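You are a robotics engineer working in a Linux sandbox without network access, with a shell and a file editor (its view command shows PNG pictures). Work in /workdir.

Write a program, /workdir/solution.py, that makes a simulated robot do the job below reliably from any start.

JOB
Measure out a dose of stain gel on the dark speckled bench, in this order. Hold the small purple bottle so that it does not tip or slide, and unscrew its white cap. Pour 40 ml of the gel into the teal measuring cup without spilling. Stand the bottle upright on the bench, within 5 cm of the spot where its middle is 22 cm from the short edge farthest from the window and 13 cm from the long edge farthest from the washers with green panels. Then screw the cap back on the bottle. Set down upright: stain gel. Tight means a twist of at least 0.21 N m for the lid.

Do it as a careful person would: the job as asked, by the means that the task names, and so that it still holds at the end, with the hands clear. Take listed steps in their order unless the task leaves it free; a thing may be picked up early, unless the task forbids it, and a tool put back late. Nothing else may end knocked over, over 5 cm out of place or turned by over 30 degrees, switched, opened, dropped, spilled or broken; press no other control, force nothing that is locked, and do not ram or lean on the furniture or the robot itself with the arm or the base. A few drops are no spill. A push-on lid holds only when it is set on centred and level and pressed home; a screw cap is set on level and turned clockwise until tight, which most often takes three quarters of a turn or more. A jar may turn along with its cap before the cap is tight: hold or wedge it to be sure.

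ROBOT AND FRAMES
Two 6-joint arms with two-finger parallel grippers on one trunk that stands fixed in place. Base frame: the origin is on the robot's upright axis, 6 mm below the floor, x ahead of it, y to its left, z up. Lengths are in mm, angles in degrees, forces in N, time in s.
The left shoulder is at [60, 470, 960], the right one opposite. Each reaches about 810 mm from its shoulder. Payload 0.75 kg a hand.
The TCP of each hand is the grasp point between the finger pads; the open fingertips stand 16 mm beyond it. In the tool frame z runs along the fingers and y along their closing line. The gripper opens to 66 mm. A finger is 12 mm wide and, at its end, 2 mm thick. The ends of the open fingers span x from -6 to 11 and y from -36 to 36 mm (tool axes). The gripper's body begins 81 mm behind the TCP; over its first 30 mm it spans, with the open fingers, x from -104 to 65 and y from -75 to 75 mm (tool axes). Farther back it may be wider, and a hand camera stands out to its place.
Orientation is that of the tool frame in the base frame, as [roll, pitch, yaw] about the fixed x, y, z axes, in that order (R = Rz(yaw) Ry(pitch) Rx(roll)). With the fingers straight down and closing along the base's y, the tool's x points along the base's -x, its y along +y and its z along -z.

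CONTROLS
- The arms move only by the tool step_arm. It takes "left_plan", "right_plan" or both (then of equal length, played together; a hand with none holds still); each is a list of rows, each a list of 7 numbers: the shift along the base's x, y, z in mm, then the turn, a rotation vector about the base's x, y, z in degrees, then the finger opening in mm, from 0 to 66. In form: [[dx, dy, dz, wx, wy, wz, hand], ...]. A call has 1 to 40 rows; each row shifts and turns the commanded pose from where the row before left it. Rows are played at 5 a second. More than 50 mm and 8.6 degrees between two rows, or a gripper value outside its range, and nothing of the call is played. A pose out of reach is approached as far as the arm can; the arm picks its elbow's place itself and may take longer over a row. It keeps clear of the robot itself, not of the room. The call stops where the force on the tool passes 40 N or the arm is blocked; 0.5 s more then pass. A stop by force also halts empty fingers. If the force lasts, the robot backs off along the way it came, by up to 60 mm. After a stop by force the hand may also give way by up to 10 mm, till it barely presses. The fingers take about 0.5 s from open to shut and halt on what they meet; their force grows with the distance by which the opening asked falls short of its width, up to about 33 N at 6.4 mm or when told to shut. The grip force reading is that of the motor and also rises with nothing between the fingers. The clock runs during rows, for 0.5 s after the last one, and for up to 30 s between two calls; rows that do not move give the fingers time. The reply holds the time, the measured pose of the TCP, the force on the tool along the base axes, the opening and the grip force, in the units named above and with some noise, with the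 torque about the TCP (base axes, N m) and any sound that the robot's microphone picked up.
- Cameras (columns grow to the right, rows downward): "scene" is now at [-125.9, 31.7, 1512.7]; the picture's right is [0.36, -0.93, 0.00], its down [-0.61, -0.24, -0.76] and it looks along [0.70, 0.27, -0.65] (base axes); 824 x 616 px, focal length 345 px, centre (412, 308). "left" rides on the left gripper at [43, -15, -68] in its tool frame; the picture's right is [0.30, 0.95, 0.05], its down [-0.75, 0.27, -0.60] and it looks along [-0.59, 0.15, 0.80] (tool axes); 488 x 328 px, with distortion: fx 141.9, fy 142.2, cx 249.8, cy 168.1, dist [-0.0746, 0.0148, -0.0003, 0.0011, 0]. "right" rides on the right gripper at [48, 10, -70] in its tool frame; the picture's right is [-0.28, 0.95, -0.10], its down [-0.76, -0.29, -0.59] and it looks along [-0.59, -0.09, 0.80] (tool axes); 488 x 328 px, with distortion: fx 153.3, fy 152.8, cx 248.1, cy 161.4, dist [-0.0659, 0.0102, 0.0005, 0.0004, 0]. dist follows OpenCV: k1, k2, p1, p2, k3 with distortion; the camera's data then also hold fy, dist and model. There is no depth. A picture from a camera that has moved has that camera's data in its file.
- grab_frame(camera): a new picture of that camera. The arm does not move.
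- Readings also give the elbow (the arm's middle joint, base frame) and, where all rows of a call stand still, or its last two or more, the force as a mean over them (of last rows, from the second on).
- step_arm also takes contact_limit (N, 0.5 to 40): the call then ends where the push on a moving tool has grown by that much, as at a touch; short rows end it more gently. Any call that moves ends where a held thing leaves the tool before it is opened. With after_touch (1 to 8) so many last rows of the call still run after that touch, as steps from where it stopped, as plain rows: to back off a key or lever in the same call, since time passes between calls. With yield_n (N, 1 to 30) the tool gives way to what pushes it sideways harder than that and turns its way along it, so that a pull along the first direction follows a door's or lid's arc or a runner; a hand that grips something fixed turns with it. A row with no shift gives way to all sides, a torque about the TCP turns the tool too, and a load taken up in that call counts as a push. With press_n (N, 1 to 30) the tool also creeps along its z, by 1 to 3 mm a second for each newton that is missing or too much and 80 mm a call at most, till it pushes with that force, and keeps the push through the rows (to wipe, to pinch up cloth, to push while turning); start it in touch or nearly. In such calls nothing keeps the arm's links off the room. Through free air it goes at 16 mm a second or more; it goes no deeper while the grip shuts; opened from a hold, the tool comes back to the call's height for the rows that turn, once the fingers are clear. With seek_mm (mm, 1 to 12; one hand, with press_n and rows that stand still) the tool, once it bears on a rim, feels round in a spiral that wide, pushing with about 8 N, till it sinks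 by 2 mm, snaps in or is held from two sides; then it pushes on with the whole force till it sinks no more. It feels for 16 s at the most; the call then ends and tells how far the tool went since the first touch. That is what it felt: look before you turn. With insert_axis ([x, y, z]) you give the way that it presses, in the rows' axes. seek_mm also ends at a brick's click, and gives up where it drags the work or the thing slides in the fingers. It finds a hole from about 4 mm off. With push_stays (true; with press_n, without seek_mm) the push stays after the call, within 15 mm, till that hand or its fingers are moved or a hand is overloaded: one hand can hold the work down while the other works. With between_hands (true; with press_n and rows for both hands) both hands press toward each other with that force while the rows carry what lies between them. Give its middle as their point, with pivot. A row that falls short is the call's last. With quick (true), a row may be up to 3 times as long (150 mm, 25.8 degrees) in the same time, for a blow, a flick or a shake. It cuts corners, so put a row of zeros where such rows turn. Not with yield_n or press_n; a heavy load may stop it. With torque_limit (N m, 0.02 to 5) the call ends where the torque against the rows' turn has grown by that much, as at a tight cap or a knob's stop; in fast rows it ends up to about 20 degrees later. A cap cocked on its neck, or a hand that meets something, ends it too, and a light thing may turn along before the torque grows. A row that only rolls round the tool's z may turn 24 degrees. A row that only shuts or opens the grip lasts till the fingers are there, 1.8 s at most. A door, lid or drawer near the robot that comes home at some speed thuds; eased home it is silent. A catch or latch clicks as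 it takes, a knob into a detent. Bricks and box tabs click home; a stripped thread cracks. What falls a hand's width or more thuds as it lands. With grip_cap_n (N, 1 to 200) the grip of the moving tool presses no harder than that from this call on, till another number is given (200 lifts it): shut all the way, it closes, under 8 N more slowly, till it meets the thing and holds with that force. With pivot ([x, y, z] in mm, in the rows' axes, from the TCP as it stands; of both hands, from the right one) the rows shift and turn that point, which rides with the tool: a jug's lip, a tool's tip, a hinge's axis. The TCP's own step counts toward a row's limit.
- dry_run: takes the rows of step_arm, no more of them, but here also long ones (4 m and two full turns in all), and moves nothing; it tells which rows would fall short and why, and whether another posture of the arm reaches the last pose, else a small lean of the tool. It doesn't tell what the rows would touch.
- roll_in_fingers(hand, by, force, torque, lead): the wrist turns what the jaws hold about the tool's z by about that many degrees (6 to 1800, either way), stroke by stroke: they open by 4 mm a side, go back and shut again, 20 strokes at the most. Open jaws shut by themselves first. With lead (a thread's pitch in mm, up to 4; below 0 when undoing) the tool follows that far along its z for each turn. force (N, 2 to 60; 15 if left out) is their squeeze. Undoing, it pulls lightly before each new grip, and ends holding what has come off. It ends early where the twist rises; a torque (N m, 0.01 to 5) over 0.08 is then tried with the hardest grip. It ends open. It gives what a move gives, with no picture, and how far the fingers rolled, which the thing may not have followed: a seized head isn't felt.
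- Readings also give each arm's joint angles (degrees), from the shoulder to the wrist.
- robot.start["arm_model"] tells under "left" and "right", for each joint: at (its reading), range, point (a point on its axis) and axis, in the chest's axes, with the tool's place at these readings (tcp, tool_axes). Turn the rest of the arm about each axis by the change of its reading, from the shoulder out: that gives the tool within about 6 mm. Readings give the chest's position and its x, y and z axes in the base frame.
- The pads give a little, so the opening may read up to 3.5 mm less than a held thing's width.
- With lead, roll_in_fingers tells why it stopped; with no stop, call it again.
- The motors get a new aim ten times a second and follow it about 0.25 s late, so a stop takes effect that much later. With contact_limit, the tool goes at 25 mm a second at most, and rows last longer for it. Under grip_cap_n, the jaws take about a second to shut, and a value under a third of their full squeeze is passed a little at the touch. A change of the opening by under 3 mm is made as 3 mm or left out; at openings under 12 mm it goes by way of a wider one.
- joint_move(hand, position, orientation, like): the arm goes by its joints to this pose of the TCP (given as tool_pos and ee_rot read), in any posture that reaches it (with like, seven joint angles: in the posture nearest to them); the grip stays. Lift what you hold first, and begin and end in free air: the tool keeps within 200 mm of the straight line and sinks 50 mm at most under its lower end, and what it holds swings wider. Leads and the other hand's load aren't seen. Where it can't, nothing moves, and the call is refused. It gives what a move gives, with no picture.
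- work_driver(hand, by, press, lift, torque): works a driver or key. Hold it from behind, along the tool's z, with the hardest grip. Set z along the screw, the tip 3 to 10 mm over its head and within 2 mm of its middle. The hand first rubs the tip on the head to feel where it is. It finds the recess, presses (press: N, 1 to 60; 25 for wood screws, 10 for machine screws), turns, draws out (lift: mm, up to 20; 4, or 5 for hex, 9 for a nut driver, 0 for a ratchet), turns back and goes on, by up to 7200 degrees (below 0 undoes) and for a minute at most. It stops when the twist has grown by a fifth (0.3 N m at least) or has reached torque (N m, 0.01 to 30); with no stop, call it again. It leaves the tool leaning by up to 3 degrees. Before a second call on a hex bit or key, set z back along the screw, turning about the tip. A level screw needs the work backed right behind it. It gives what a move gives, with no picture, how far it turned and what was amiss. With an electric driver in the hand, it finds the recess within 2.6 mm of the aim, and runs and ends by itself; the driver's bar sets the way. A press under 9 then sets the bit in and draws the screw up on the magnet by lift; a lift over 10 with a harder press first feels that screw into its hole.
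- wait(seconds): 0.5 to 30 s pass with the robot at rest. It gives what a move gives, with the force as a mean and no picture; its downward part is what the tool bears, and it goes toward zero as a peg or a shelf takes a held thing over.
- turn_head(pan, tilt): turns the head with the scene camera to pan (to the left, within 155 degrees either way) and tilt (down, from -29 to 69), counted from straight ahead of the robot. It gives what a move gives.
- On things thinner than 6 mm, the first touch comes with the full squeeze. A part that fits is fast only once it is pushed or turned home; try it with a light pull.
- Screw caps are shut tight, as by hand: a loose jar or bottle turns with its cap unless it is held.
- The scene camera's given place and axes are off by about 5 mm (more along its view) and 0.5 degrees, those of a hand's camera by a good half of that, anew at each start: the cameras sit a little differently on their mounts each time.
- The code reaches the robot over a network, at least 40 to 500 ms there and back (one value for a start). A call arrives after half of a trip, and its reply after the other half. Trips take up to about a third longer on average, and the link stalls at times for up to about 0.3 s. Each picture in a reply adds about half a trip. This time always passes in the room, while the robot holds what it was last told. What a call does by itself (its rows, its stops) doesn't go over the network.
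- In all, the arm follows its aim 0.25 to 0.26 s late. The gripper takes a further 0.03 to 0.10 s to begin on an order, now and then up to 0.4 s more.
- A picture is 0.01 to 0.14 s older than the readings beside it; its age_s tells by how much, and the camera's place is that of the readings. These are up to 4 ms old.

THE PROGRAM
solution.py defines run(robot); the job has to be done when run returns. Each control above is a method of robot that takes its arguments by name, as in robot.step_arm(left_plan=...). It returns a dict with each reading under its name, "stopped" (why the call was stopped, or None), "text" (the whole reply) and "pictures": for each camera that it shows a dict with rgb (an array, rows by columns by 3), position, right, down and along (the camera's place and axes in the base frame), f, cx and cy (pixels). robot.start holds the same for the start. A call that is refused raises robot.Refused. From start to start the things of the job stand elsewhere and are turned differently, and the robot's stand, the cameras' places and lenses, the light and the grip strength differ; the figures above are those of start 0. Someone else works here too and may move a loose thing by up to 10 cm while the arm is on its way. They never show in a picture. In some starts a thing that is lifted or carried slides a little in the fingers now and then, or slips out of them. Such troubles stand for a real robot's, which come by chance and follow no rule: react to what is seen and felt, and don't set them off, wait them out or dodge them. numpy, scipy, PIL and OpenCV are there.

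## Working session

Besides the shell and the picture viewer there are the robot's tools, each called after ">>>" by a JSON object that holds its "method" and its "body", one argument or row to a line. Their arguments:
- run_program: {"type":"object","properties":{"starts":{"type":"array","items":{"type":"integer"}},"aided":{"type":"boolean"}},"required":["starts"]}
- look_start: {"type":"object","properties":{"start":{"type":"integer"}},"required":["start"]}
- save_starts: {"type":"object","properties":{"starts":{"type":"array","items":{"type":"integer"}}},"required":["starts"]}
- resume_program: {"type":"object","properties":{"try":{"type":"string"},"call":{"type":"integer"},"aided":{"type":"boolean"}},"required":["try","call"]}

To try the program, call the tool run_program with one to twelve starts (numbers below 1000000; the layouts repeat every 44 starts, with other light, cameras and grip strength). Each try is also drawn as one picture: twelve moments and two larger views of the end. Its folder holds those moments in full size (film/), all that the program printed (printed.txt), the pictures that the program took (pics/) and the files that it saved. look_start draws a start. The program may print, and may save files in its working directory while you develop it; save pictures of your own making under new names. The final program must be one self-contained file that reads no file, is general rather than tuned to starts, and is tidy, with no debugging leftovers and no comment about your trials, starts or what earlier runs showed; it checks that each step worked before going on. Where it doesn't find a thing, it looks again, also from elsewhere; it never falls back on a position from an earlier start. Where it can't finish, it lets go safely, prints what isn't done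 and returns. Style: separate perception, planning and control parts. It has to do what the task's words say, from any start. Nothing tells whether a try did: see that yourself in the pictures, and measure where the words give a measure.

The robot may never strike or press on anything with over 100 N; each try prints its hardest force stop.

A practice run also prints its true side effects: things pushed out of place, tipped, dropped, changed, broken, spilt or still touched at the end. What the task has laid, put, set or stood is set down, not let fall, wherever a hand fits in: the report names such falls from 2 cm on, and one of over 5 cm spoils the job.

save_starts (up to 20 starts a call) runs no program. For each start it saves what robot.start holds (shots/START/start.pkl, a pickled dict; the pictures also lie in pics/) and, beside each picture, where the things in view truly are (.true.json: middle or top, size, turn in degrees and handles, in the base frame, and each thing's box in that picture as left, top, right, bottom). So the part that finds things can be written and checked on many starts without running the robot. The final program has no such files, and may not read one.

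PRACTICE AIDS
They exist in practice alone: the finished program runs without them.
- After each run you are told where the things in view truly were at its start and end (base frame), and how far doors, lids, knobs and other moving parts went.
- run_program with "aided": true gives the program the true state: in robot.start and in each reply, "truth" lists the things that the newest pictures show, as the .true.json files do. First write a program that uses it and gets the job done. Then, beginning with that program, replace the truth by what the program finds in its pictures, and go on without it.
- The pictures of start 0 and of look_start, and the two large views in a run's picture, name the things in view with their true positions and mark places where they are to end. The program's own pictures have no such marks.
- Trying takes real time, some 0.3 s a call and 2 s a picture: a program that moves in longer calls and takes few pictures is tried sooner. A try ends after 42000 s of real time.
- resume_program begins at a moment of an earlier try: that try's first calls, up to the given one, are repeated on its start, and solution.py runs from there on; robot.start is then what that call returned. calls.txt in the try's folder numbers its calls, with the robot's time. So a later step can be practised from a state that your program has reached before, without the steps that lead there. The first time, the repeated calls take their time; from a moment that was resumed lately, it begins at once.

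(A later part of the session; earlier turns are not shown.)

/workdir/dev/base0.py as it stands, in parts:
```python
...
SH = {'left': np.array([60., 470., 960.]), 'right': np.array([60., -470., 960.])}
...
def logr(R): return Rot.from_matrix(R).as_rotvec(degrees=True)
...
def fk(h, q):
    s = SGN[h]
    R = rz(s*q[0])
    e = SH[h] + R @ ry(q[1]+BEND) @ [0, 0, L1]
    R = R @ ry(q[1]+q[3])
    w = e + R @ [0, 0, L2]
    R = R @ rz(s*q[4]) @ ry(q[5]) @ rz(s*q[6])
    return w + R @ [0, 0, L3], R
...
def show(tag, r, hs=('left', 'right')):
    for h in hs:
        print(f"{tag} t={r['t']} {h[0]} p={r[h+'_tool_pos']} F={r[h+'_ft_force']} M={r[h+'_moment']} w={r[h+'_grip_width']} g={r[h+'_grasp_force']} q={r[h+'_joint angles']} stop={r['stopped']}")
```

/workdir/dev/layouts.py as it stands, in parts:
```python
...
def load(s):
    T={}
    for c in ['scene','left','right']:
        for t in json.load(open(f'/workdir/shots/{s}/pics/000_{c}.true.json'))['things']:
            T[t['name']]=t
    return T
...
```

View /workdir/runs/004_start0/film.png

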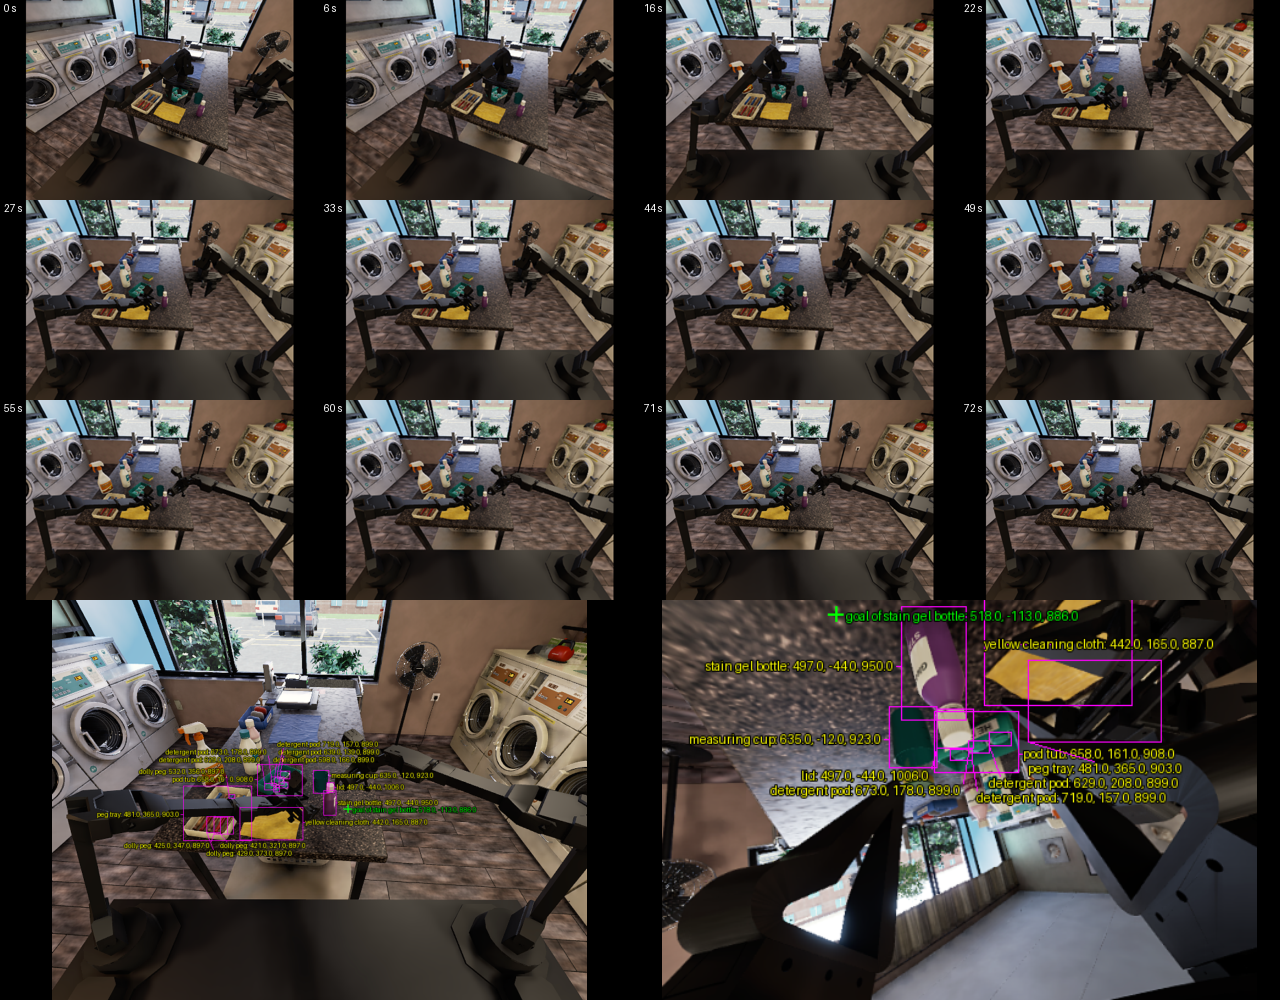

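```bash
cd /workdir; cat > dev/mont.py <<'E'
import sys,cv2,numpy as np
# usage: mont.py out cols scale files...
out,cols,sc=sys.argv[1],int(sys.argv[2]),float(sys.argv[3])
ims=[]
for f in sys.argv[4:]:
    crop=None
    if ':' in f: f,c=f.split(':');crop=[int(x) for x in c.split(',')]
    im=cv2.imread(f)
    if crop: im=im[crop[1]:crop[3],crop[0]:crop[2]]
    im=cv2.resize(im,None,fx=sc,fy=sc,interpolation=cv2.INTER_CUBIC if sc>1 else cv2.INTER_AREA)
    cv2.putText(im,f.split('/')[-1][:-4],(3,12),0,0.4,(0,255,255),1);ims.append(im)
h=max(i.shape[0] for i in ims);w=max(i.shape[1] for i in ims)
rows=(len(ims)+cols-1)//cols;M=np.zeros((rows*h,cols*w,3),np.uint8)
for k,i in enumerate(ims): M[k//cols*h:k//cols*h+i.shape[0],k%cols*w:k%cols*w+i.shape[1]]=i
cv2.imwrite(out,M)
E
python3 dev/mont.py /tmp/a.png 2 1.6 runs/004_start0/pics/085_left.png runs/004_start0/pics/086_right.png
cat > dev/e2.py <<'E'

def run(robot):
    log = []
    for h, q0 in (('left', [30, 20, 0, 60, 20, 45, 0]), ('right', [30, 45, 0, 45, -20, -40, 0])):
        q = np.array(q0, float); p, R = fk(h, q)
        r = robot.joint_move(hand=h, position=p.tolist(), orientation=Rot.from_matrix(R).as_euler('xyz', degrees=True).tolist(), like=q.tolist())
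        log.append((h, -1, q.copy(), r))
        for j in (0, 1, 3, 4, 5, 6):
            st = 0.5 if j in (1, 3) else 0.3
            for d in [4, st, st, st] + [-st]*12 + [-4, -st, -st, 0, 4, 4, -4, -4, 4]:
                q[j] += d; p2, R2 = fk(h, q); n = 2 if abs(d) > 1 else 1
                r = robot.step_arm(**{h+'_plan': [[*((p2-p)/n), *(logr(R2@R.T)/n), 66]]*n}); p, R = p2, R2
                log.append((h, j, q.copy(), r))
    pickle.dump(log, open('log.pkl', 'wb'))
E
cat dev/base0.py dev/e2.py > solution.py
```

```text
(no output)
```

View /tmp/a.png

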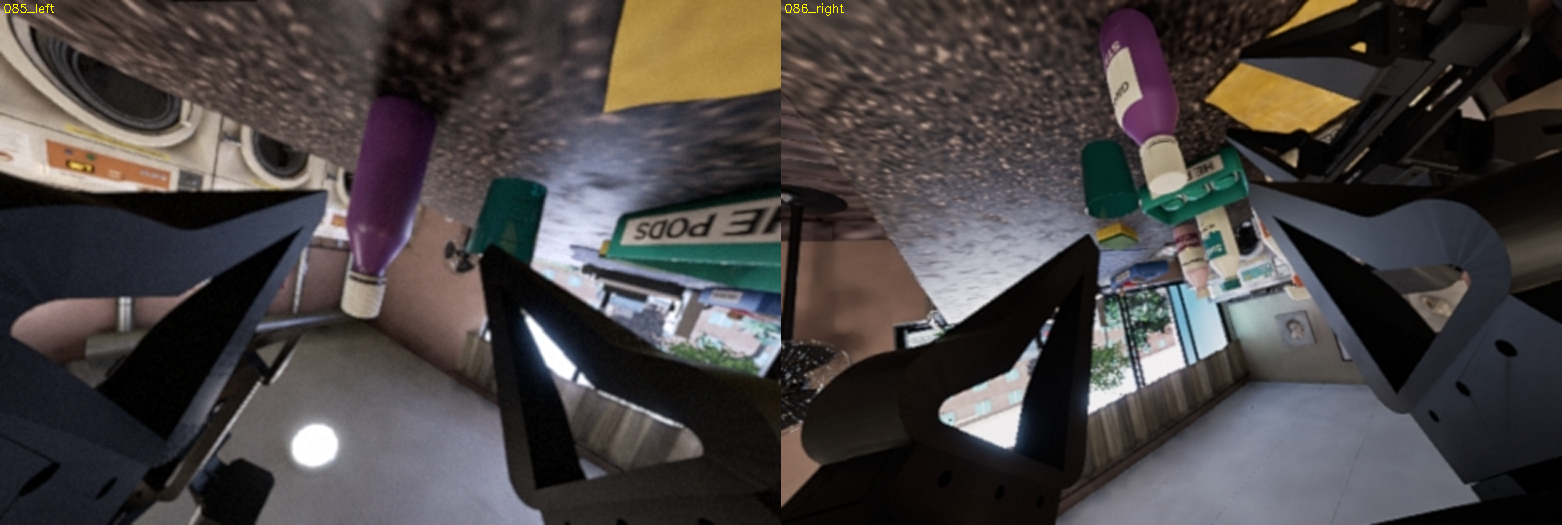

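>>> {"method": "run_program", "body": {
  "starts": [0,1],
  "aided": true
}}

```text
start 0: the program crashed; ended at 151 s after 152 calls; force stops 0; side effects: none; picture: runs/005_start0/film.png
truly, at the start (base frame, mm): stain gel bottle middle [497.0, -44.0, 950.0], turned 31.0 degrees; measuring cup middle [635.0, -12.0, 923.0], turned -123.0 degrees; folding bench top top [1213.0, 114.0, 886.0], turned -4.0 degrees; lid middle [497.0, -44.0, 1006.0], turned 31.0 degrees; yellow cleaning cloth middle [442.0, 165.0, 887.0], its own corners [[515.0, 57.0, 888.0], [534.0, 253.0, 887.0], [376.0, 270.0, 887.0], [357.0, 74.0, 887.0]], 100% lying open; dolly peg middle [421.0, 321.0, 897.0], turned -9.0 degrees; dolly peg middle [425.0, 347.0, 897.0], turned -9.0 degrees; dolly peg middle [429.0, 373.0, 897.0], turned -9.0 degrees; detergent pod middle [598.0, 166.0, 899.0], turned -30.0 degrees; dolly peg middle [524.0, 305.0, 897.0], turned 171.0 degrees; dolly peg middle [433.0, 398.0, 897.0], turned -9.0 degrees; peg tray middle [481.0, 365.0, 903.0], turned -9.0 degrees; dolly peg middle [528.0, 331.0, 897.0], turned 171.0 degrees
truly, at the end (base frame, mm): stain gel bottle middle [497.0, -44.0, 950.0], turned 31.0 degrees; measuring cup middle [635.0, -12.0, 923.0], turned -123.0 degrees; folding bench top top [1213.0, 114.0, 886.0], turned -4.0 degrees; lid middle [497.0, -44.0, 1006.0], turned 31.0 degrees; detergent pod middle [598.0, 166.0, 899.0], turned -30.0 degrees; detergent pod middle [639.0, 139.0, 899.0], turned -27.0 degrees; lid middle [764.0, 308.0, 1076.0], turned 20.0 degrees; pod tub middle [658.0, 161.0, 908.0], turned -31.0 degrees; detergent pod middle [629.0, 208.0, 899.0], turned -34.0 degrees; detergent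 pod middle [673.0, 178.0, 899.0], turned -33.0 degrees; detergent pod middle [691.0, 113.0, 899.0], turned -28.0 degrees; yellow cleaning cloth middle [442.0, 165.0, 887.0], its own corners [[515.0, 57.0, 888.0], [534.0, 253.0, 887.0], [376.0, 270.0, 887.0], [357.0, 74.0, 887.0]], 100% lying open; detergent pod middle [719.0, 157.0, 899.0], turned -27.0 degrees; dolly peg middle [524.0, 305.0, 897.0], turned 171.0 degrees; opened detergent bottle middle [764.0, 308.0, 985.0], turned 20.0 degrees; dolly peg middle [528.0, 331.0, 897.0], turned 171.0 degrees
Traceback (most recent call last):
  File "solution.py", line 51, in run
    r = robot.joint_move(hand=h, position=p.tolist(), orientation=Rot.from_matrix(R).as_euler('xyz', degrees=True).tolist(), like=q.tolist())
Refused: it found no way there; nothing moved

start 1: the program crashed; ended at 151 s after 152 calls; force stops 0; side effects: none; picture: runs/005_start1/film.png
truly, at the start (base frame, mm): stain gel bottle middle [453.0, -7.0, 939.0], turned -1.0 degrees; measuring cup middle [675.0, -76.0, 912.0], turned -56.0 degrees; folding bench top top [1259.0, -259.0, 875.0], turned -39.0 degrees; lid middle [453.0, -7.0, 995.0], turned -1.0 degrees
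truly, at the end (base frame, mm): stain gel bottle middle [453.0, -7.0, 939.0], turned -1.0 degrees; measuring cup middle [675.0, -76.0, 912.0], turned -56.0 degrees; folding bench top top [1259.0, -259.0, 875.0], turned -39.0 degrees; lid middle [453.0, -7.0, 995.0], turned -1.0 degrees; yellow cleaning cloth middle [663.0, 232.0, 876.0], its own corners [[658.0, 102.0, 876.0], [788.0, 250.0, 876.0], [670.0, 356.0, 876.0], [540.0, 208.0, 876.0]], 100% lying open; detergent pod middle [777.0, 90.0, 888.0], turned 15.0 degrees; detergent pod middle [789.0, 39.0, 888.0], turned 19.0 degrees; detergent pod middle [830.0, 103.0, 888.0], turned 15.0 degrees; pod tub middle [832.0, 81.0, 897.0], turned 17.0 degrees; detergent pod middle [836.0, 52.0, 888.0], turned 21.0 degrees; detergent pod middle [876.0, 124.0, 888.0], turned 21.0 degrees; detergent pod middle [890.0, 74.0, 888.0], turned 20.0 degrees
Traceback (most recent call last):
  File "solution.py", line 51, in run
    r = robot.joint_move(hand=h, position=p.tolist(), orientation=Rot.from_matrix(R).as_euler('xyz', degrees=True).tolist(), like=q.tolist())
Refused: it found no way there; nothing moved
```

```bash
cd /workdir; cat > dev/e2.py <<'E'

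def run(robot):
    log = []
    for h, q0 in (('left', [30, 20, 0, 60, 20, 45, 0]), ('right', [30, 45, 0, 45, -20, -40, 0])):
        qs = np.array(robot.start['arm_model'][h]['at']); p, R = fk(h, qs)
        q = np.array(q0, float); rows = []
        for k in range(1, 26):
            p2, R2 = fk(h, qs+(q-qs)*k/25); rows.append([*(p2-p), *logr(R2@R.T), 66]); p, R = p2, R2
        r = robot.step_arm(**{h+'_plan': rows})
        log.append((h, -1, q.copy(), r))
        for j in (0, 1, 3, 4, 5, 6):
            st = 0.5 if j in (1, 3) else 0.3
            for d in [4, st, st, st] + [-st]*12 + [-4, -st, -st, 0, 4, 4, -4, -4, 4]:
                q[j] += d; p2, R2 = fk(h, q); n = 2 if abs(d) > 1 else 1
                r = robot.step_arm(**{h+'_plan': [[*((p2-p)/n), *(logr(R2@R.T)/n), 66]]*n}); p, R = p2, R2
                log.append((h, j, q.copy(), r))
        pickle.dump(log, open('log.pkl', 'wb'))
E
cat dev/base0.py dev/e2.py > solution.py
cat > dev/a2.py <<'E'
import sys;sys.path.insert(0,'dev')
from base0 import *
np.set_printoptions(precision=2,suppress=True,linewidth=220)
def jac(h,q):
    p,R=fk(h,q);J=[]
    for j in (0,1,3,4,5,6):
        d=np.array(q,float);d[j]+=1e-3;p2,R2=fk(h,d);J.append(np.r_[(p2-p)/1000/np.radians(1e-3),logr(R2@R.T)/1e-3])
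    return np.array(J).T
if __name__=='__main__':
  log=pickle.load(open(sys.argv[1]+'/log.pkl','rb'))
  for h in SH:
    for k,j in enumerate((0,1,3,4,5,6)):
        L=[x for x in log if x[0]==h and x[1]==j]
        if not L: continue
        c=np.array([x[2][j] for x in L]);m=np.array([x[3][h+'_joint angles'][j] for x in L])
        tau=np.array([(jac(h,x[3][h+'_joint angles']).T@np.r_[x[3][h+'_ft_force'],x[3][h+'_moment']])[k] for x in L])
        print(h,j,'cmd-meas',' '.join(f'{x:.1f}' for x in c-m));print('   tau',' '.join(f'{x:.1f}' for x in tau),np.polyfit(c-m,tau,1))
E
```

```text
(no output)
```

>>> {"method": "run_program", "body": {
  "starts": [0,1],
  "aided": true
}}

```text
start 0: the program ran to its end; ended at 310 s after 302 calls; force stops 0; side effects: none; picture: runs/006_start0/film.png
truly, at the start (base frame, mm): stain gel bottle middle [497.0, -44.0, 950.0], turned 31.0 degrees; measuring cup middle [635.0, -12.0, 923.0], turned -123.0 degrees; folding bench top top [1213.0, 114.0, 886.0], turned -4.0 degrees; lid middle [497.0, -44.0, 1006.0], turned 31.0 degrees; yellow cleaning cloth middle [442.0, 165.0, 887.0], its own corners [[515.0, 57.0, 888.0], [534.0, 253.0, 887.0], [376.0, 270.0, 887.0], [357.0, 74.0, 887.0]], 100% lying open; dolly peg middle [421.0, 321.0, 897.0], turned -9.0 degrees; dolly peg middle [425.0, 347.0, 897.0], turned -9.0 degrees; dolly peg middle [429.0, 373.0, 897.0], turned -9.0 degrees; detergent pod middle [598.0, 166.0, 899.0], turned -30.0 degrees; dolly peg middle [524.0, 305.0, 897.0], turned 171.0 degrees; dolly peg middle [433.0, 398.0, 897.0], turned -9.0 degrees; peg tray middle [481.0, 365.0, 903.0], turned -9.0 degrees; dolly peg middle [528.0, 331.0, 897.0], turned 171.0 degrees
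truly, at the end (base frame, mm): stain gel bottle middle [497.0, -44.0, 950.0], turned 31.0 degrees; measuring cup middle [635.0, -12.0, 923.0], turned -123.0 degrees; folding bench top top [1213.0, 114.0, 886.0], turned -4.0 degrees; lid middle [497.0, -44.0, 1006.0], turned 31.0 degrees; lid middle [764.0, 308.0, 1076.0], turned 20.0 degrees; detergent pod middle [598.0, 166.0, 899.0], turned -30.0 degrees; detergent pod middle [639.0, 139.0, 899.0], turned -27.0 degrees; pod tub middle [658.0, 161.0, 908.0], turned -31.0 degrees; detergent pod middle [629.0, 208.0, 899.0], turned -34.0 degrees; detergent pod middle [673.0, 178.0, 899.0], turned -33.0 degrees; detergent pod middle [691.0, 113.0, 899.0], turned -28.0 degrees; yellow cleaning cloth middle [442.0, 165.0, 887.0], its own corners [[515.0, 57.0, 888.0], [534.0, 253.0, 887.0], [376.0, 270.0, 887.0], [357.0, 74.0, 887.0]], 100% lying open; detergent pod middle [719.0, 157.0, 899.0], turned -27.0 degrees; dolly peg middle [524.0, 305.0, 897.0], turned 171.0 degrees; opened detergent bottle middle [764.0, 308.0, 985.0], turned 20.0 degrees; dolly peg middle [528.0, 331.0, 897.0], turned 171.0 degrees
truly, parts that move: spray bottle trigger turns from 0 (shut) to 20 (open) degrees: -0 at the start, -0 to -0 on the way, -0 at the end

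start 1: the program ran to its end; ended at 312 s after 302 calls; force stops 0; side effects: none; picture: runs/006_start1/film.png
truly, at the start (base frame, mm): stain gel bottle middle [453.0, -7.0, 939.0], turned -1.0 degrees; measuring cup middle [675.0, -76.0, 912.0], turned -56.0 degrees; folding bench top top [1259.0, -259.0, 875.0], turned -39.0 degrees; lid middle [453.0, -7.0, 995.0], turned -1.0 degrees
truly, at the end (base frame, mm): stain gel bottle middle [453.0, -7.0, 939.0], turned -1.0 degrees; measuring cup middle [675.0, -76.0, 912.0], turned -56.0 degrees; folding bench top top [1259.0, -259.0, 875.0], turned -39.0 degrees; lid middle [453.0, -7.0, 995.0], turned -1.0 degrees; yellow cleaning cloth middle [663.0, 232.0, 876.0], its own corners [[658.0, 102.0, 876.0], [788.0, 250.0, 876.0], [670.0, 356.0, 876.0], [540.0, 208.0, 876.0]], 100% lying open; detergent pod middle [789.0, 39.0, 888.0], turned 19.0 degrees; detergent pod middle [777.0, 90.0, 888.0], turned 15.0 degrees; detergent pod middle [836.0, 52.0, 888.0], turned 21.0 degrees; pod tub middle [832.0, 81.0, 897.0], turned 17.0 degrees; detergent pod middle [830.0, 103.0, 888.0], turned 15.0 degrees; detergent pod middle [890.0, 74.0, 888.0], turned 20.0 degrees; detergent pod middle [876.0, 124.0, 888.0], turned 21.0 degrees; lid middle [1018.0, 146.0, 1065.0], turned -6.0 degrees
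truly, parts that move: blank card drawer slides from 0 (shut) to 300 (open) mm: 31.1 at the start, 31.1 to 31.1 on the way, 31.1 at the end
```

```bash
cd /workdir; python3 dev/a2.py runs/006_start0;  python3 dev/a2.py runs/006_start1 | grep -v tau
```

```text
left 0 cmd-meas 0.5 0.7 0.7 0.7 0.5 0.4 0.6 0.4 0.5 0.5 0.5 0.5 0.5 0.6 0.6 0.5 0.5 0.5 0.5 0.5 0.9 0.8 0.3 0.2 0.5
   tau -0.3 0.7 -0.5 -1.4 0.1 -0.8 -0.2 -0.7 -0.3 -0.3 -0.6 -0.1 -0.9 -1.2 -0.7 0.8 0.9 -0.8 0.6 -0.3 0.2 -0.0 -1.0 0.9 -1.4 [-0.09 -0.25]
left 1 cmd-meas 0.8 0.4 0.5 0.5 -0.1 -0.6 -1.1 -1.6 -2.1 -2.0 -1.9 -2.1 -1.8 -1.8 -1.7 -2.0 -2.3 -2.4 -2.1 -2.1 0.1 0.6 -1.7 -1.8 0.3
   tau -3.7 -0.2 0.7 1.7 -0.6 0.9 1.0 0.2 3.3 2.1 1.2 3.1 1.0 2.0 0.7 5.2 5.3 2.6 1.0 2.4 -0.3 -4.5 2.4 4.7 -0.1 [-1.49 -0.38]
left 3 cmd-meas 0.7 0.1 0.3 -0.1 -0.4 -0.8 -1.0 -1.2 -1.1 -0.6 -0.5 -0.7 -0.4 -0.4 -0.6 -0.4 -0.3 -0.4 -0.1 0.0 -0.9 -0.9 -0.5 0.4 0.7
   tau -3.4 -4.3 -3.6 -4.4 6.0 5.3 5.5 5.2 5.4 6.0 5.2 2.0 4.1 4.5 5.9 2.6 6.4 5.9 6.2 6.1 -4.4 -4.0 3.7 6.1 2.3 [-1.99  2.09]
left 4 cmd-meas -1.3 -1.1 -0.8 -1.8 -2.2 -1.7 -2.0 -2.3 -2.2 -2.1 -2.2 -2.2 -2.5 -2.1 -2.4 -2.2 -2.5 -2.0 -2.3 -2.3 -1.6 -1.6 -2.5 -2.0 -1.4
   tau -0.0 -0.2 -0.3 0.5 0.4 0.3 0.3 0.2 0.1 0.2 0.3 -0.1 -0.2 0.1 0.3 -0.3 -0.0 0.1 0.1 0.2 0.2 0.2 0.4 -0.1 -0.5 [-0.2 -0.3]
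left 5 cmd-meas -0.3 0.0 -0.2 -0.2 -0.7 -0.8 -1.1 -0.5 -0.6 -0.5 -0.7 -0.7 -0.6 -0.9 -0.8 -0.8 -0.7 -0.5 -0.6 -0.6 0.0 -0.1 -0.9 -1.0 0.0
   tau 0.6 -2.4 2.7 1.6 2.4 1.2 3.2 -1.1 -0.4 -2.0 -0.4 2.0 -0.3 -0.1 -0.0 2.4 -1.1 -1.4 0.5 0.6 1.4 1.0 2.6 2.7 0.0 [-1.58 -0.24]
left 6 cmd-meas 1.7 1.5 1.8 2.1 1.8 1.5 1.2 1.5 1.2 1.8 1.6 1.3 1.4 1.1 0.8 1.5 1.3 1.1 1.0 1.5 1.6 1.4 1.2 1.4 2.2
   tau 0.0 0.1 0.1 0.0 0.1 0.1 0.1 -0.1 -0.1 -0.1 0.1 0.1 -0.0 -0.0 0.1 -0.1 -0.0 -0.1 -0.0 -0.0 0.0 -0.0 0.1 0.0 -0.1 [-0.03  0.05]
right 0 cmd-meas -4.8 -4.7 -4.7 -4.7 -5.0 -5.0 -5.0 -5.0 -5.0 -5.0 -5.1 -5.0 -5.0 -5.0 -5.0 -5.1 -5.3 -5.2 -5.2 -5.2 -4.7 -4.6 -5.1 -5.1 -4.7
   tau 4.3 6.4 6.2 6.2 8.1 3.7 8.6 0.9 1.9 -2.3 -3.2 -2.5 -1.4 -0.4 -2.3 -3.9 -1.3 -2.7 -3.1 -3.9 -3.6 4.2 -0.5 -0.7 6.3 [12.96 65.4 ]
right 1 cmd-meas 10.1 10.1 9.8 9.8 9.4 8.9 8.3 7.9 7.5 7.4 7.7 7.5 7.6 7.5 7.9 7.8 8.5 8.6 8.6 8.6 10.9 9.9 7.8 8.6 10.3
   tau -6.5 -6.8 -7.4 -7.0 -3.9 -1.2 3.5 3.4 6.1 3.9 6.8 6.8 7.2 7.1 8.5 6.3 6.9 6.6 7.0 5.7 -2.9 -6.1 5.4 5.2 -3.8 [-4.64 42.3 ]
right 3 cmd-meas -1.4 -0.9 -0.7 -0.8 -1.3 -1.9 -2.3 -2.8 -3.1 -3.5 -4.0 -4.5 -4.6 -5.0 -5.5 -5.5 -9.4 -9.7 -10.0 -10.0 -6.1 -2.0 -6.0 -10.0 -5.9
   tau -2.6 -2.5 -2.1 -2.7 -1.4 2.1 1.7 2.1 2.3 1.4 1.6 2.3 1.8 1.5 1.8 2.1 3.0 3.2 2.8 2.8 -0.2 0.2 -0.2 1.0 2.4 [-0.39 -0.87]
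right 4 cmd-meas -32.3 -35.1 -37.4 -41.1 -40.2 -39.8 -40.6 -41.5 -41.9 -42.4 -42.5 -41.0 -39.1 -39.1 -38.5 -36.2 -28.3 -27.2 -25.5 -25.5 -26.9 -36.7 -33.5 -23.9 -22.1
   tau -0.0 -0.0 -0.0 -0.0 0.0 -0.0 -0.0 -0.1 -0.1 -0.1 0.1 0.2 0.2 0.1 0.2 0.1 0.1 0.1 0.1 0.1 -0.0 -0.0 0.1 0.1 -0.1 [0.   0.08]
right 5 cmd-meas -45.3 -45.5 -45.7 -45.8 -46.4 -46.0 -45.7 -45.9 -45.8 -46.1 -45.6 -44.9 -45.1 -44.7 -45.0 -44.3 -44.2 -44.4 -44.7 -44.7 -40.9 -42.6 -41.5 -45.4 -41.4
   tau 1.9 1.7 2.0 2.1 2.1 -0.7 -1.3 0.3 -1.0 0.2 -1.0 -1.2 -1.1 -1.2 -1.2 -1.2 -0.7 0.4 -0.3 -0.2 0.2 1.6 -0.6 -0.4 0.2 [-0.06 -2.82]
right 6 cmd-meas 51.7 54.3 54.6 58.4 55.4 54.7 56.0 56.8 56.6 55.8 53.0 52.7 50.7 49.0 48.7 47.0 36.4 35.4 34.4 34.4 30.2 58.0 49.5 43.5 44.7
   tau -0.0 -0.1 -0.1 -0.1 0.1 0.1 -0.0 -0.1 0.1 0.1 0.1 0.1 0.1 0.1 0.1 0.1 0.1 0.1 0.1 0.1 0.1 -0.1 0.1 0.1 -0.1 [-0.   0.2]
left 0 cmd-meas 0.8 0.7 0.6 0.8 0.5 0.4 0.5 0.6 0.4 0.5 0.4 0.4 0.4 0.3 0.3 0.4 0.6 0.6 0.5 0.5 0.4 0.5 0.3 0.4 0.9
left 1 cmd-meas 0.5 0.4 0.7 0.6 0.1 -0.4 -0.9 -1.4 -1.9 -2.0 -2.0 -2.1 -2.0 -1.6 -1.7 -2.2 -2.0 -2.2 -2.2 -2.2 0.4 0.6 -1.7 -1.5 0.6
left 3 cmd-meas 0.1 0.5 0.2 0.3 -0.2 -0.5 -0.8 -0.7 -0.8 -0.4 -0.4 -0.6 -0.6 -0.8 -0.7 -0.9 -0.6 0.2 -0.2 -0.2 -0.5 0.2 -0.5 -0.5 0.3
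left 4 cmd-meas -1.1 -1.7 -1.9 -1.6 -1.9 -1.9 -2.0 -2.1 -2.4 -1.5 -1.8 -1.9 -2.0 -2.3 -2.0 -2.0 -2.0 -2.2 -2.3 -2.2 -1.5 -1.5 -2.1 -2.2 -1.0
left 5 cmd-meas 0.7 -0.1 0.1 -0.1 -0.8 -0.2 -0.5 -0.4 -0.6 -0.5 -0.8 -0.5 -0.7 -0.7 -1.0 -0.6 -0.5 -0.7 -0.8 -0.8 0.1 0.4 -0.9 -0.8 0.1
left 6 cmd-meas 1.7 1.8 1.1 1.3 1.0 1.7 1.5 1.4 1.1 0.9 1.6 1.3 1.1 1.7 1.4 1.1 1.5 1.4 1.1 1.1 1.9 1.3 1.2 1.6 1.4
right 0 cmd-meas -7.5 -7.5 -7.5 -7.4 -7.7 -7.8 -7.7 -7.6 -7.6 -7.6 -7.8 -7.7 -7.8 -7.7 -7.7 -7.8 -7.9 -7.9 -8.0 -8.0 -7.5 -7.3 -7.7 -7.8 -7.4
right 1 cmd-meas 8.4 8.0 8.1 8.1 7.6 7.1 6.6 6.1 6.0 6.1 6.2 6.2 6.3 6.3 6.4 6.5 7.3 7.2 7.4 7.4 9.2 7.9 5.7 7.3 9.4
right 3 cmd-meas 0.1 0.1 0.4 0.8 0.0 -0.5 -0.7 -1.0 -1.5 -2.1 -2.5 -2.9 -3.0 -3.5 -4.0 -4.4 -8.3 -8.8 -9.2 -9.2 -5.1 -0.7 -4.3 -8.5 -4.5
right 4 cmd-meas -47.7 -50.0 -52.4 -54.3 -56.7 -60.3 -60.3 -60.9 -59.7 -59.2 -58.6 -58.1 -57.6 -54.1 -50.6 -49.1 -40.8 -36.3 -34.1 -33.8 -33.7 -49.0 -55.6 -43.3 -44.2
right 5 cmd-meas -44.3 -44.3 -45.1 -44.8 -45.1 -45.4 -44.8 -45.0 -44.6 -44.9 -44.1 -44.5 -44.1 -43.8 -44.0 -43.9 -45.2 -45.5 -45.1 -45.1 -41.3 -43.1 -42.0 -45.8 -47.1
right 6 cmd-meas 18.3 18.7 18.9 19.3 19.5 17.0 17.4 15.9 15.6 12.3 13.2 11.6 10.5 5.2 4.5 3.7 -19.3 -23.6 -24.5 -24.5 -1.2 19.1 1.7 -26.5 -0.3
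```

```bash
cd /workdir; python3 -c "
import sys;sys.path.insert(0,'dev')
from a2 import *
log=pickle.load(open('runs/006_start0/log.pkl','rb'))
for x in log:
    if x[1]==-1: print(x[3]['text'],fk(x[0],x[2])[0])
for x in log[1:12]+log[152:158]:
    show(str(fk(x[0],x[2])[0]),x[3],[x[0]])
print(set(l.split(':')[0] for x in log for l in x[3]['text'].split('\n')))
"
```

```text
t: 5.7
left_tool_pos: [575.9, 118.4, 1146.5]
left_ee_rot: [-148.0, 48.8, 171.5]
left_ft_force: [23.2, -13.1, 9.3]
left_moment: [0.27, 0.19, -0.1]
left_grip_width: 65.9
left_grasp_force: 0.1
left_joint angles: [29.4, 22.2, 0.0, 59.5, 21.8, 45.9, -1.6]
left_elbow: [206.8, 387.1, 1215.0]
right_tool_pos: [300.2, -188.2, 1166.8]
right_ee_rot: [-179.4, -0.5, -179.9]
right_ft_force: [4.4, 5.2, 6.9]
right_moment: [-0.23, 0.23, 0.02]
right_grip_width: 65.9
right_grasp_force: 0.0
right_joint angles: [49.6, 7.1, 0.0, 60.1, 0.0, 113.6, 49.4]
right_elbow: [122.0, -397.1, 1250.1]
left joints allow a turn about the tool's z of: [170.0, -170.0]
chest position: [0.0, 0.1, 959.8]
chest axes: [[1.0, 0.0, 0.0], [0.0, 1.0, 0.0], [0.0, 0.0, 1.0]]
head pan, tilt: [21.3, 40.8] [ 569.41  120.13 1167.43]
t: 160.0
left_tool_pos: [560.2, 115.8, 1189.4]
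left_ee_rot: [-144.1, 52.2, 173.7]
left_ft_force: [10.5, -5.9, 9.5]
left_moment: [0.38, 0.21, -0.13]
left_grip_width: 65.9
left_grasp_force: 0.0
left_joint angles: [30.1, 18.8, 0.0, 58.9, 22.9, 45.8, -1.5]
left_elbow: [192.9, 393.0, 1224.9]
right_tool_pos: [644.9, -55.0, 1213.0]
right_ee_rot: [-20.2, 86.5, 15.3]
right_ft_force: [-23.4, -13.2, -6.8]
right_moment: [-0.29, 0.28, 0.0]
right_grip_width: 65.9
right_grasp_force: 0.1
right_joint angles: [35.3, 34.5, 0.0, 50.1, 3.2, 2.2, -4.4]
right_elbow: [239.1, -343.0, 1174.1]
right hand out of reach, approached as far as the arm can: row 19 (row 19: the arm can't take that pose from this posture; short by 8.0 mm and 5.0 degrees)
right joints allow a turn about the tool's z of: [230.0, -190.0]
chest position: [0.0, 0.1, 959.8]
chest axes: [[1.0, 0.0, 0.0], [0.0, 1.0, 0.0], [0.0, 0.0, 1.0]]
head pan, tilt: [21.3, 40.8] [ 650.49  -78.39 1250.61]
[ 543.76   85.44 1167.43] t=6.8 l p=[549.6, 84.2, 1147.4] F=[-1.7, 1.7, -8.5] M=[-0.24, -0.25, 0.08] w=65.9 g=0.1 q=[33.5, 21.9, 0.0, 59.8, 21.3, 45.9, -0.8] stop=None
[ 541.74   82.92 1167.43] t=7.8 l p=[548.0, 83.1, 1146.8] F=[-2.9, 0.5, -7.6] M=[-0.12, -0.29, 0.19] w=65.9 g=0.1 q=[33.6, 21.9, 0.0, 59.8, 21.3, 46.0, -0.9] stop=None
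[ 539.71   80.4  1167.43] t=8.7 l p=[546.0, 80.2, 1147.1] F=[9.6, -6.3, 0.3] M=[0.16, 0.3, -0.17] w=65.9 g=0.0 q=[33.9, 21.9, 0.0, 59.7, 21.3, 46.0, -0.9] stop=None
[ 537.66   77.89 1167.43] t=9.6 l p=[544.1, 77.8, 1147.2] F=[16.9, -10.8, 4.7] M=[0.09, -0.05, 0.03] w=65.9 g=0.0 q=[34.2, 21.9, 0.0, 59.7, 21.4, 46.0, -0.9] stop=None
[ 539.71   80.4  1167.43] t=10.6 l p=[544.3, 78.3, 1147.5] F=[6.5, -5.9, -2.0] M=[-0.14, -0.3, 0.16] w=65.9 g=0.0 q=[34.1, 21.9, 0.0, 59.8, 21.8, 46.1, -1.3] stop=None
[ 541.74   82.92 1167.43] t=11.5 l p=[546.1, 79.4, 1147.2] F=[17.7, -12.3, 6.2] M=[0.17, 0.26, -0.08] w=65.9 g=0.0 q=[33.9, 21.9, 0.0, 60.0, 21.6, 45.6, -1.3] stop=None
[ 543.76   85.44 1167.43] t=12.4 l p=[549.0, 83.6, 1147.3] F=[14.5, -11.2, 2.7] M=[-0.06, -0.23, 0.12] w=65.9 g=0.0 q=[33.4, 21.9, 0.0, 60.0, 21.9, 45.6, -1.6] stop=None
[ 545.77   87.98 1167.43] t=13.3 l p=[549.8, 84.8, 1147.8] F=[17.5, -11.9, 7.7] M=[0.12, 0.28, -0.22] w=65.9 g=0.0 q=[33.3, 21.8, 0.0, 60.0, 22.0, 45.6, -1.6] stop=None
[ 547.76   90.53 1167.43] t=14.3 l p=[552.4, 87.8, 1148.3] F=[9.3, -6.7, 0.3] M=[0.1, -0.05, 0.03] w=65.9 g=0.0 q=[32.9, 21.8, 0.0, 60.0, 22.1, 45.6, -1.7] stop=None
[ 549.74   93.09 1167.43] t=15.2 l p=[554.0, 90.3, 1147.5] F=[3.4, -2.1, -4.5] M=[-0.22, -0.23, 0.09] w=65.9 g=0.0 q=[32.6, 21.8, 0.0, 60.0, 21.8, 45.7, -1.4] stop=None
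[ 551.71   95.66 1167.43] t=16.1 l p=[556.3, 93.3, 1147.3] F=[12.6, -8.1, 4.1] M=[0.3, 0.22, -0.11] w=65.9 g=0.1 q=[32.3, 21.8, 0.0, 60.0, 21.8, 45.8, -1.4] stop=None
[ 621.73  -38.15 1250.61] t=161.2 r p=[618.0, -19.7, 1214.5] F=[-18.0, -6.8, -3.9] M=[-0.07, 0.02, -0.02] w=65.9 g=0.1 q=[38.8, 34.5, 0.0, 50.0, 12.6, 2.0, -14.1] stop=None
[ 619.46  -35.22 1250.61] t=162.1 r p=[616.2, -16.9, 1214.4] F=[-23.1, -7.4, -4.1] M=[-0.14, 0.08, 0.02] w=65.9 g=0.0 q=[39.0, 34.6, 0.0, 50.0, 15.5, 2.0, -16.7] stop=None
[ 617.18  -32.29 1250.61] t=163.0 r p=[613.9, -13.4, 1213.4] F=[-19.5, -4.9, -1.3] M=[-0.2, 0.11, 0.02] w=65.9 g=0.0 q=[39.3, 34.7, 0.0, 49.9, 17.8, 2.0, -19.1] stop=None
[ 614.88  -29.38 1250.61] t=164.0 r p=[611.7, -10.4, 1212.9] F=[-19.3, -4.9, -0.9] M=[-0.19, 0.11, 0.05] w=65.9 g=0.0 q=[39.6, 34.8, 0.0, 49.8, 20.1, 2.0, -21.5] stop=None
[ 617.18  -32.29 1250.61] t=164.9 r p=[611.8, -9.9, 1212.7] F=[-23.8, -5.0, -0.6] M=[0.01, -0.1, -0.06] w=65.9 g=0.0 q=[39.6, 34.9, 0.0, 49.7, 22.2, 2.0, -23.5] stop=None
[ 619.46  -35.22 1250.61] t=165.8 r p=[614.0, -12.0, 1213.0] F=[-11.2, -2.9, 2.5] M=[-0.3, 0.26, 0.17] w=65.9 g=0.1 q=[39.3, 35.0, 0.0, 49.5, 24.0, 2.0, -25.3] stop=None
{"right joints allow a turn about the tool's z of", 'left_grasp_force', 'right_grip_width', 'chest position', 'head pan, tilt', 'left_moment', 'left_ee_rot', 'right_tool_pos', 'right_elbow', 'right_joint angles', 't', 'chest axes', 'right_grasp_force', 'right_ft_force', 'right_mean force', 'left_mean force', "left joints allow a turn about the tool's z of", 'left_grip_width', 'right_ee_rot', 'right_moment', 'left_joint angles', 'left_ft_force', 'left_elbow', 'left_tool_pos', 'right hand out of reach, approached as far as the arm can'}
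```

```bash
cd /workdir; cat > dev/a1.py <<'E'
import sys;sys.path.insert(0,'dev')
from a2 import *
from scipy.optimize import least_squares
def cam_R(p): 
    R=np.array([p['right'],p['down'],p['along']]).T;u,s,v=np.linalg.svd(R);return u@v
def proj(p,X,R=None,t=None):
    R=cam_R(p) if R is None else R;t=p['position'] if t is None else t
    c=(np.asarray(X,float)-t)@R;x=c[...,0]/c[...,2];y=c[...,1]/c[...,2]
    if 'dist' in p:
        k1,k2,p1,p2,k3=p['dist'];r=x*x+y*y;g=1+k1*r+k2*r*r
        x,y=x*g+2*p1*x*y+p2*(r+2*x*x),y*g+p1*(r+2*y*y)+2*p2*x*y
    return np.stack([p['f']*x+p['cx'],p.get('fy',p['f'])*y+p['cy']],-1)
if __name__=='__main__':
  log=pickle.load(open(sys.argv[1]+'/log.pkl','rb'));out=[]
  for r in log:
    (c,p),=r['pictures'].items()
    im=cv2.resize(p['rgb'][:,:,::-1],None,fx=3,fy=3,interpolation=cv2.INTER_CUBIC)
    a=np.linspace(0,2*np.pi,30)
    for t in r['truth']:
        if t['name'] in('stain gel bottle','measuring cup','lid'):
            print(c,t)
            for z in t['foot_top_z']:
                for u in proj(p,np.c_[t['centre'][0]+t['size'][1]/2*np.cos(a),t['centre'][1]+t['size'][1]/2*np.sin(a),a*0+z]):
                    cv2.circle(im,tuple((u*3).astype(int)),1,(0,255,0),-1)
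        if 'corners' in t:
            for u in proj(p,t['corners']): cv2.circle(im,tuple(np.clip(u*3,-1e4,1e4).astype(int)),4,(0,0,255),-1)
    out.append(im[0:700,500:1300] if c!='scene' else im[600:1300,1400:1750])
  cv2.imwrite('/tmp/a.png',np.hstack(out))
E
python3 dev/a1.py runs/004_start0
```

```text
scene {'name': 'stain gel bottle', 'centre': [497.0, -44.0, 950.0], 'size': [44.0, 44.0, 128.0], 'yaw': 31.0, 'tilt': 0, 'foot_top_z': [886.0, 1014.0]}
scene {'name': 'measuring cup', 'centre': [635.0, -12.0, 923.0], 'size': [66.0, 64.0, 75.0], 'yaw': -123.0, 'tilt': 0, 'foot_top_z': [886.0, 961.0]}
scene {'name': 'lid', 'centre': [497.0, -44.0, 1006.0], 'size': [25.0, 25.0, 22.0], 'yaw': 31.0, 'tilt': 0, 'foot_top_z': [995.0, 1017.0]}
left {'name': 'stain gel bottle', 'centre': [497.0, -44.0, 950.0], 'size': [44.0, 44.0, 128.0], 'yaw': 31.0, 'tilt': 0, 'foot_top_z': [886.0, 1014.0]}
left {'name': 'measuring cup', 'centre': [635.0, -12.0, 923.0], 'size': [66.0, 64.0, 75.0], 'yaw': -123.0, 'tilt': 0, 'foot_top_z': [886.0, 961.0]}
left {'name': 'lid', 'centre': [497.0, -44.0, 1006.0], 'size': [25.0, 25.0, 22.0], 'yaw': 31.0, 'tilt': 0, 'foot_top_z': [995.0, 1017.0]}
right {'name': 'stain gel bottle', 'centre': [497.0, -44.0, 950.0], 'size': [44.0, 44.0, 128.0], 'yaw': 31.0, 'tilt': 0, 'foot_top_z': [886.0, 1014.0]}
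right {'name': 'measuring cup', 'centre': [635.0, -12.0, 923.0], 'size': [66.0, 64.0, 75.0], 'yaw': -123.0, 'tilt': 0, 'foot_top_z': [886.0, 961.0]}
right {'name': 'lid', 'centre': [497.0, -44.0, 1006.0], 'size': [25.0, 25.0, 22.0], 'yaw': 31.0, 'tilt': 0, 'foot_top_z': [995.0, 1017.0]}
```

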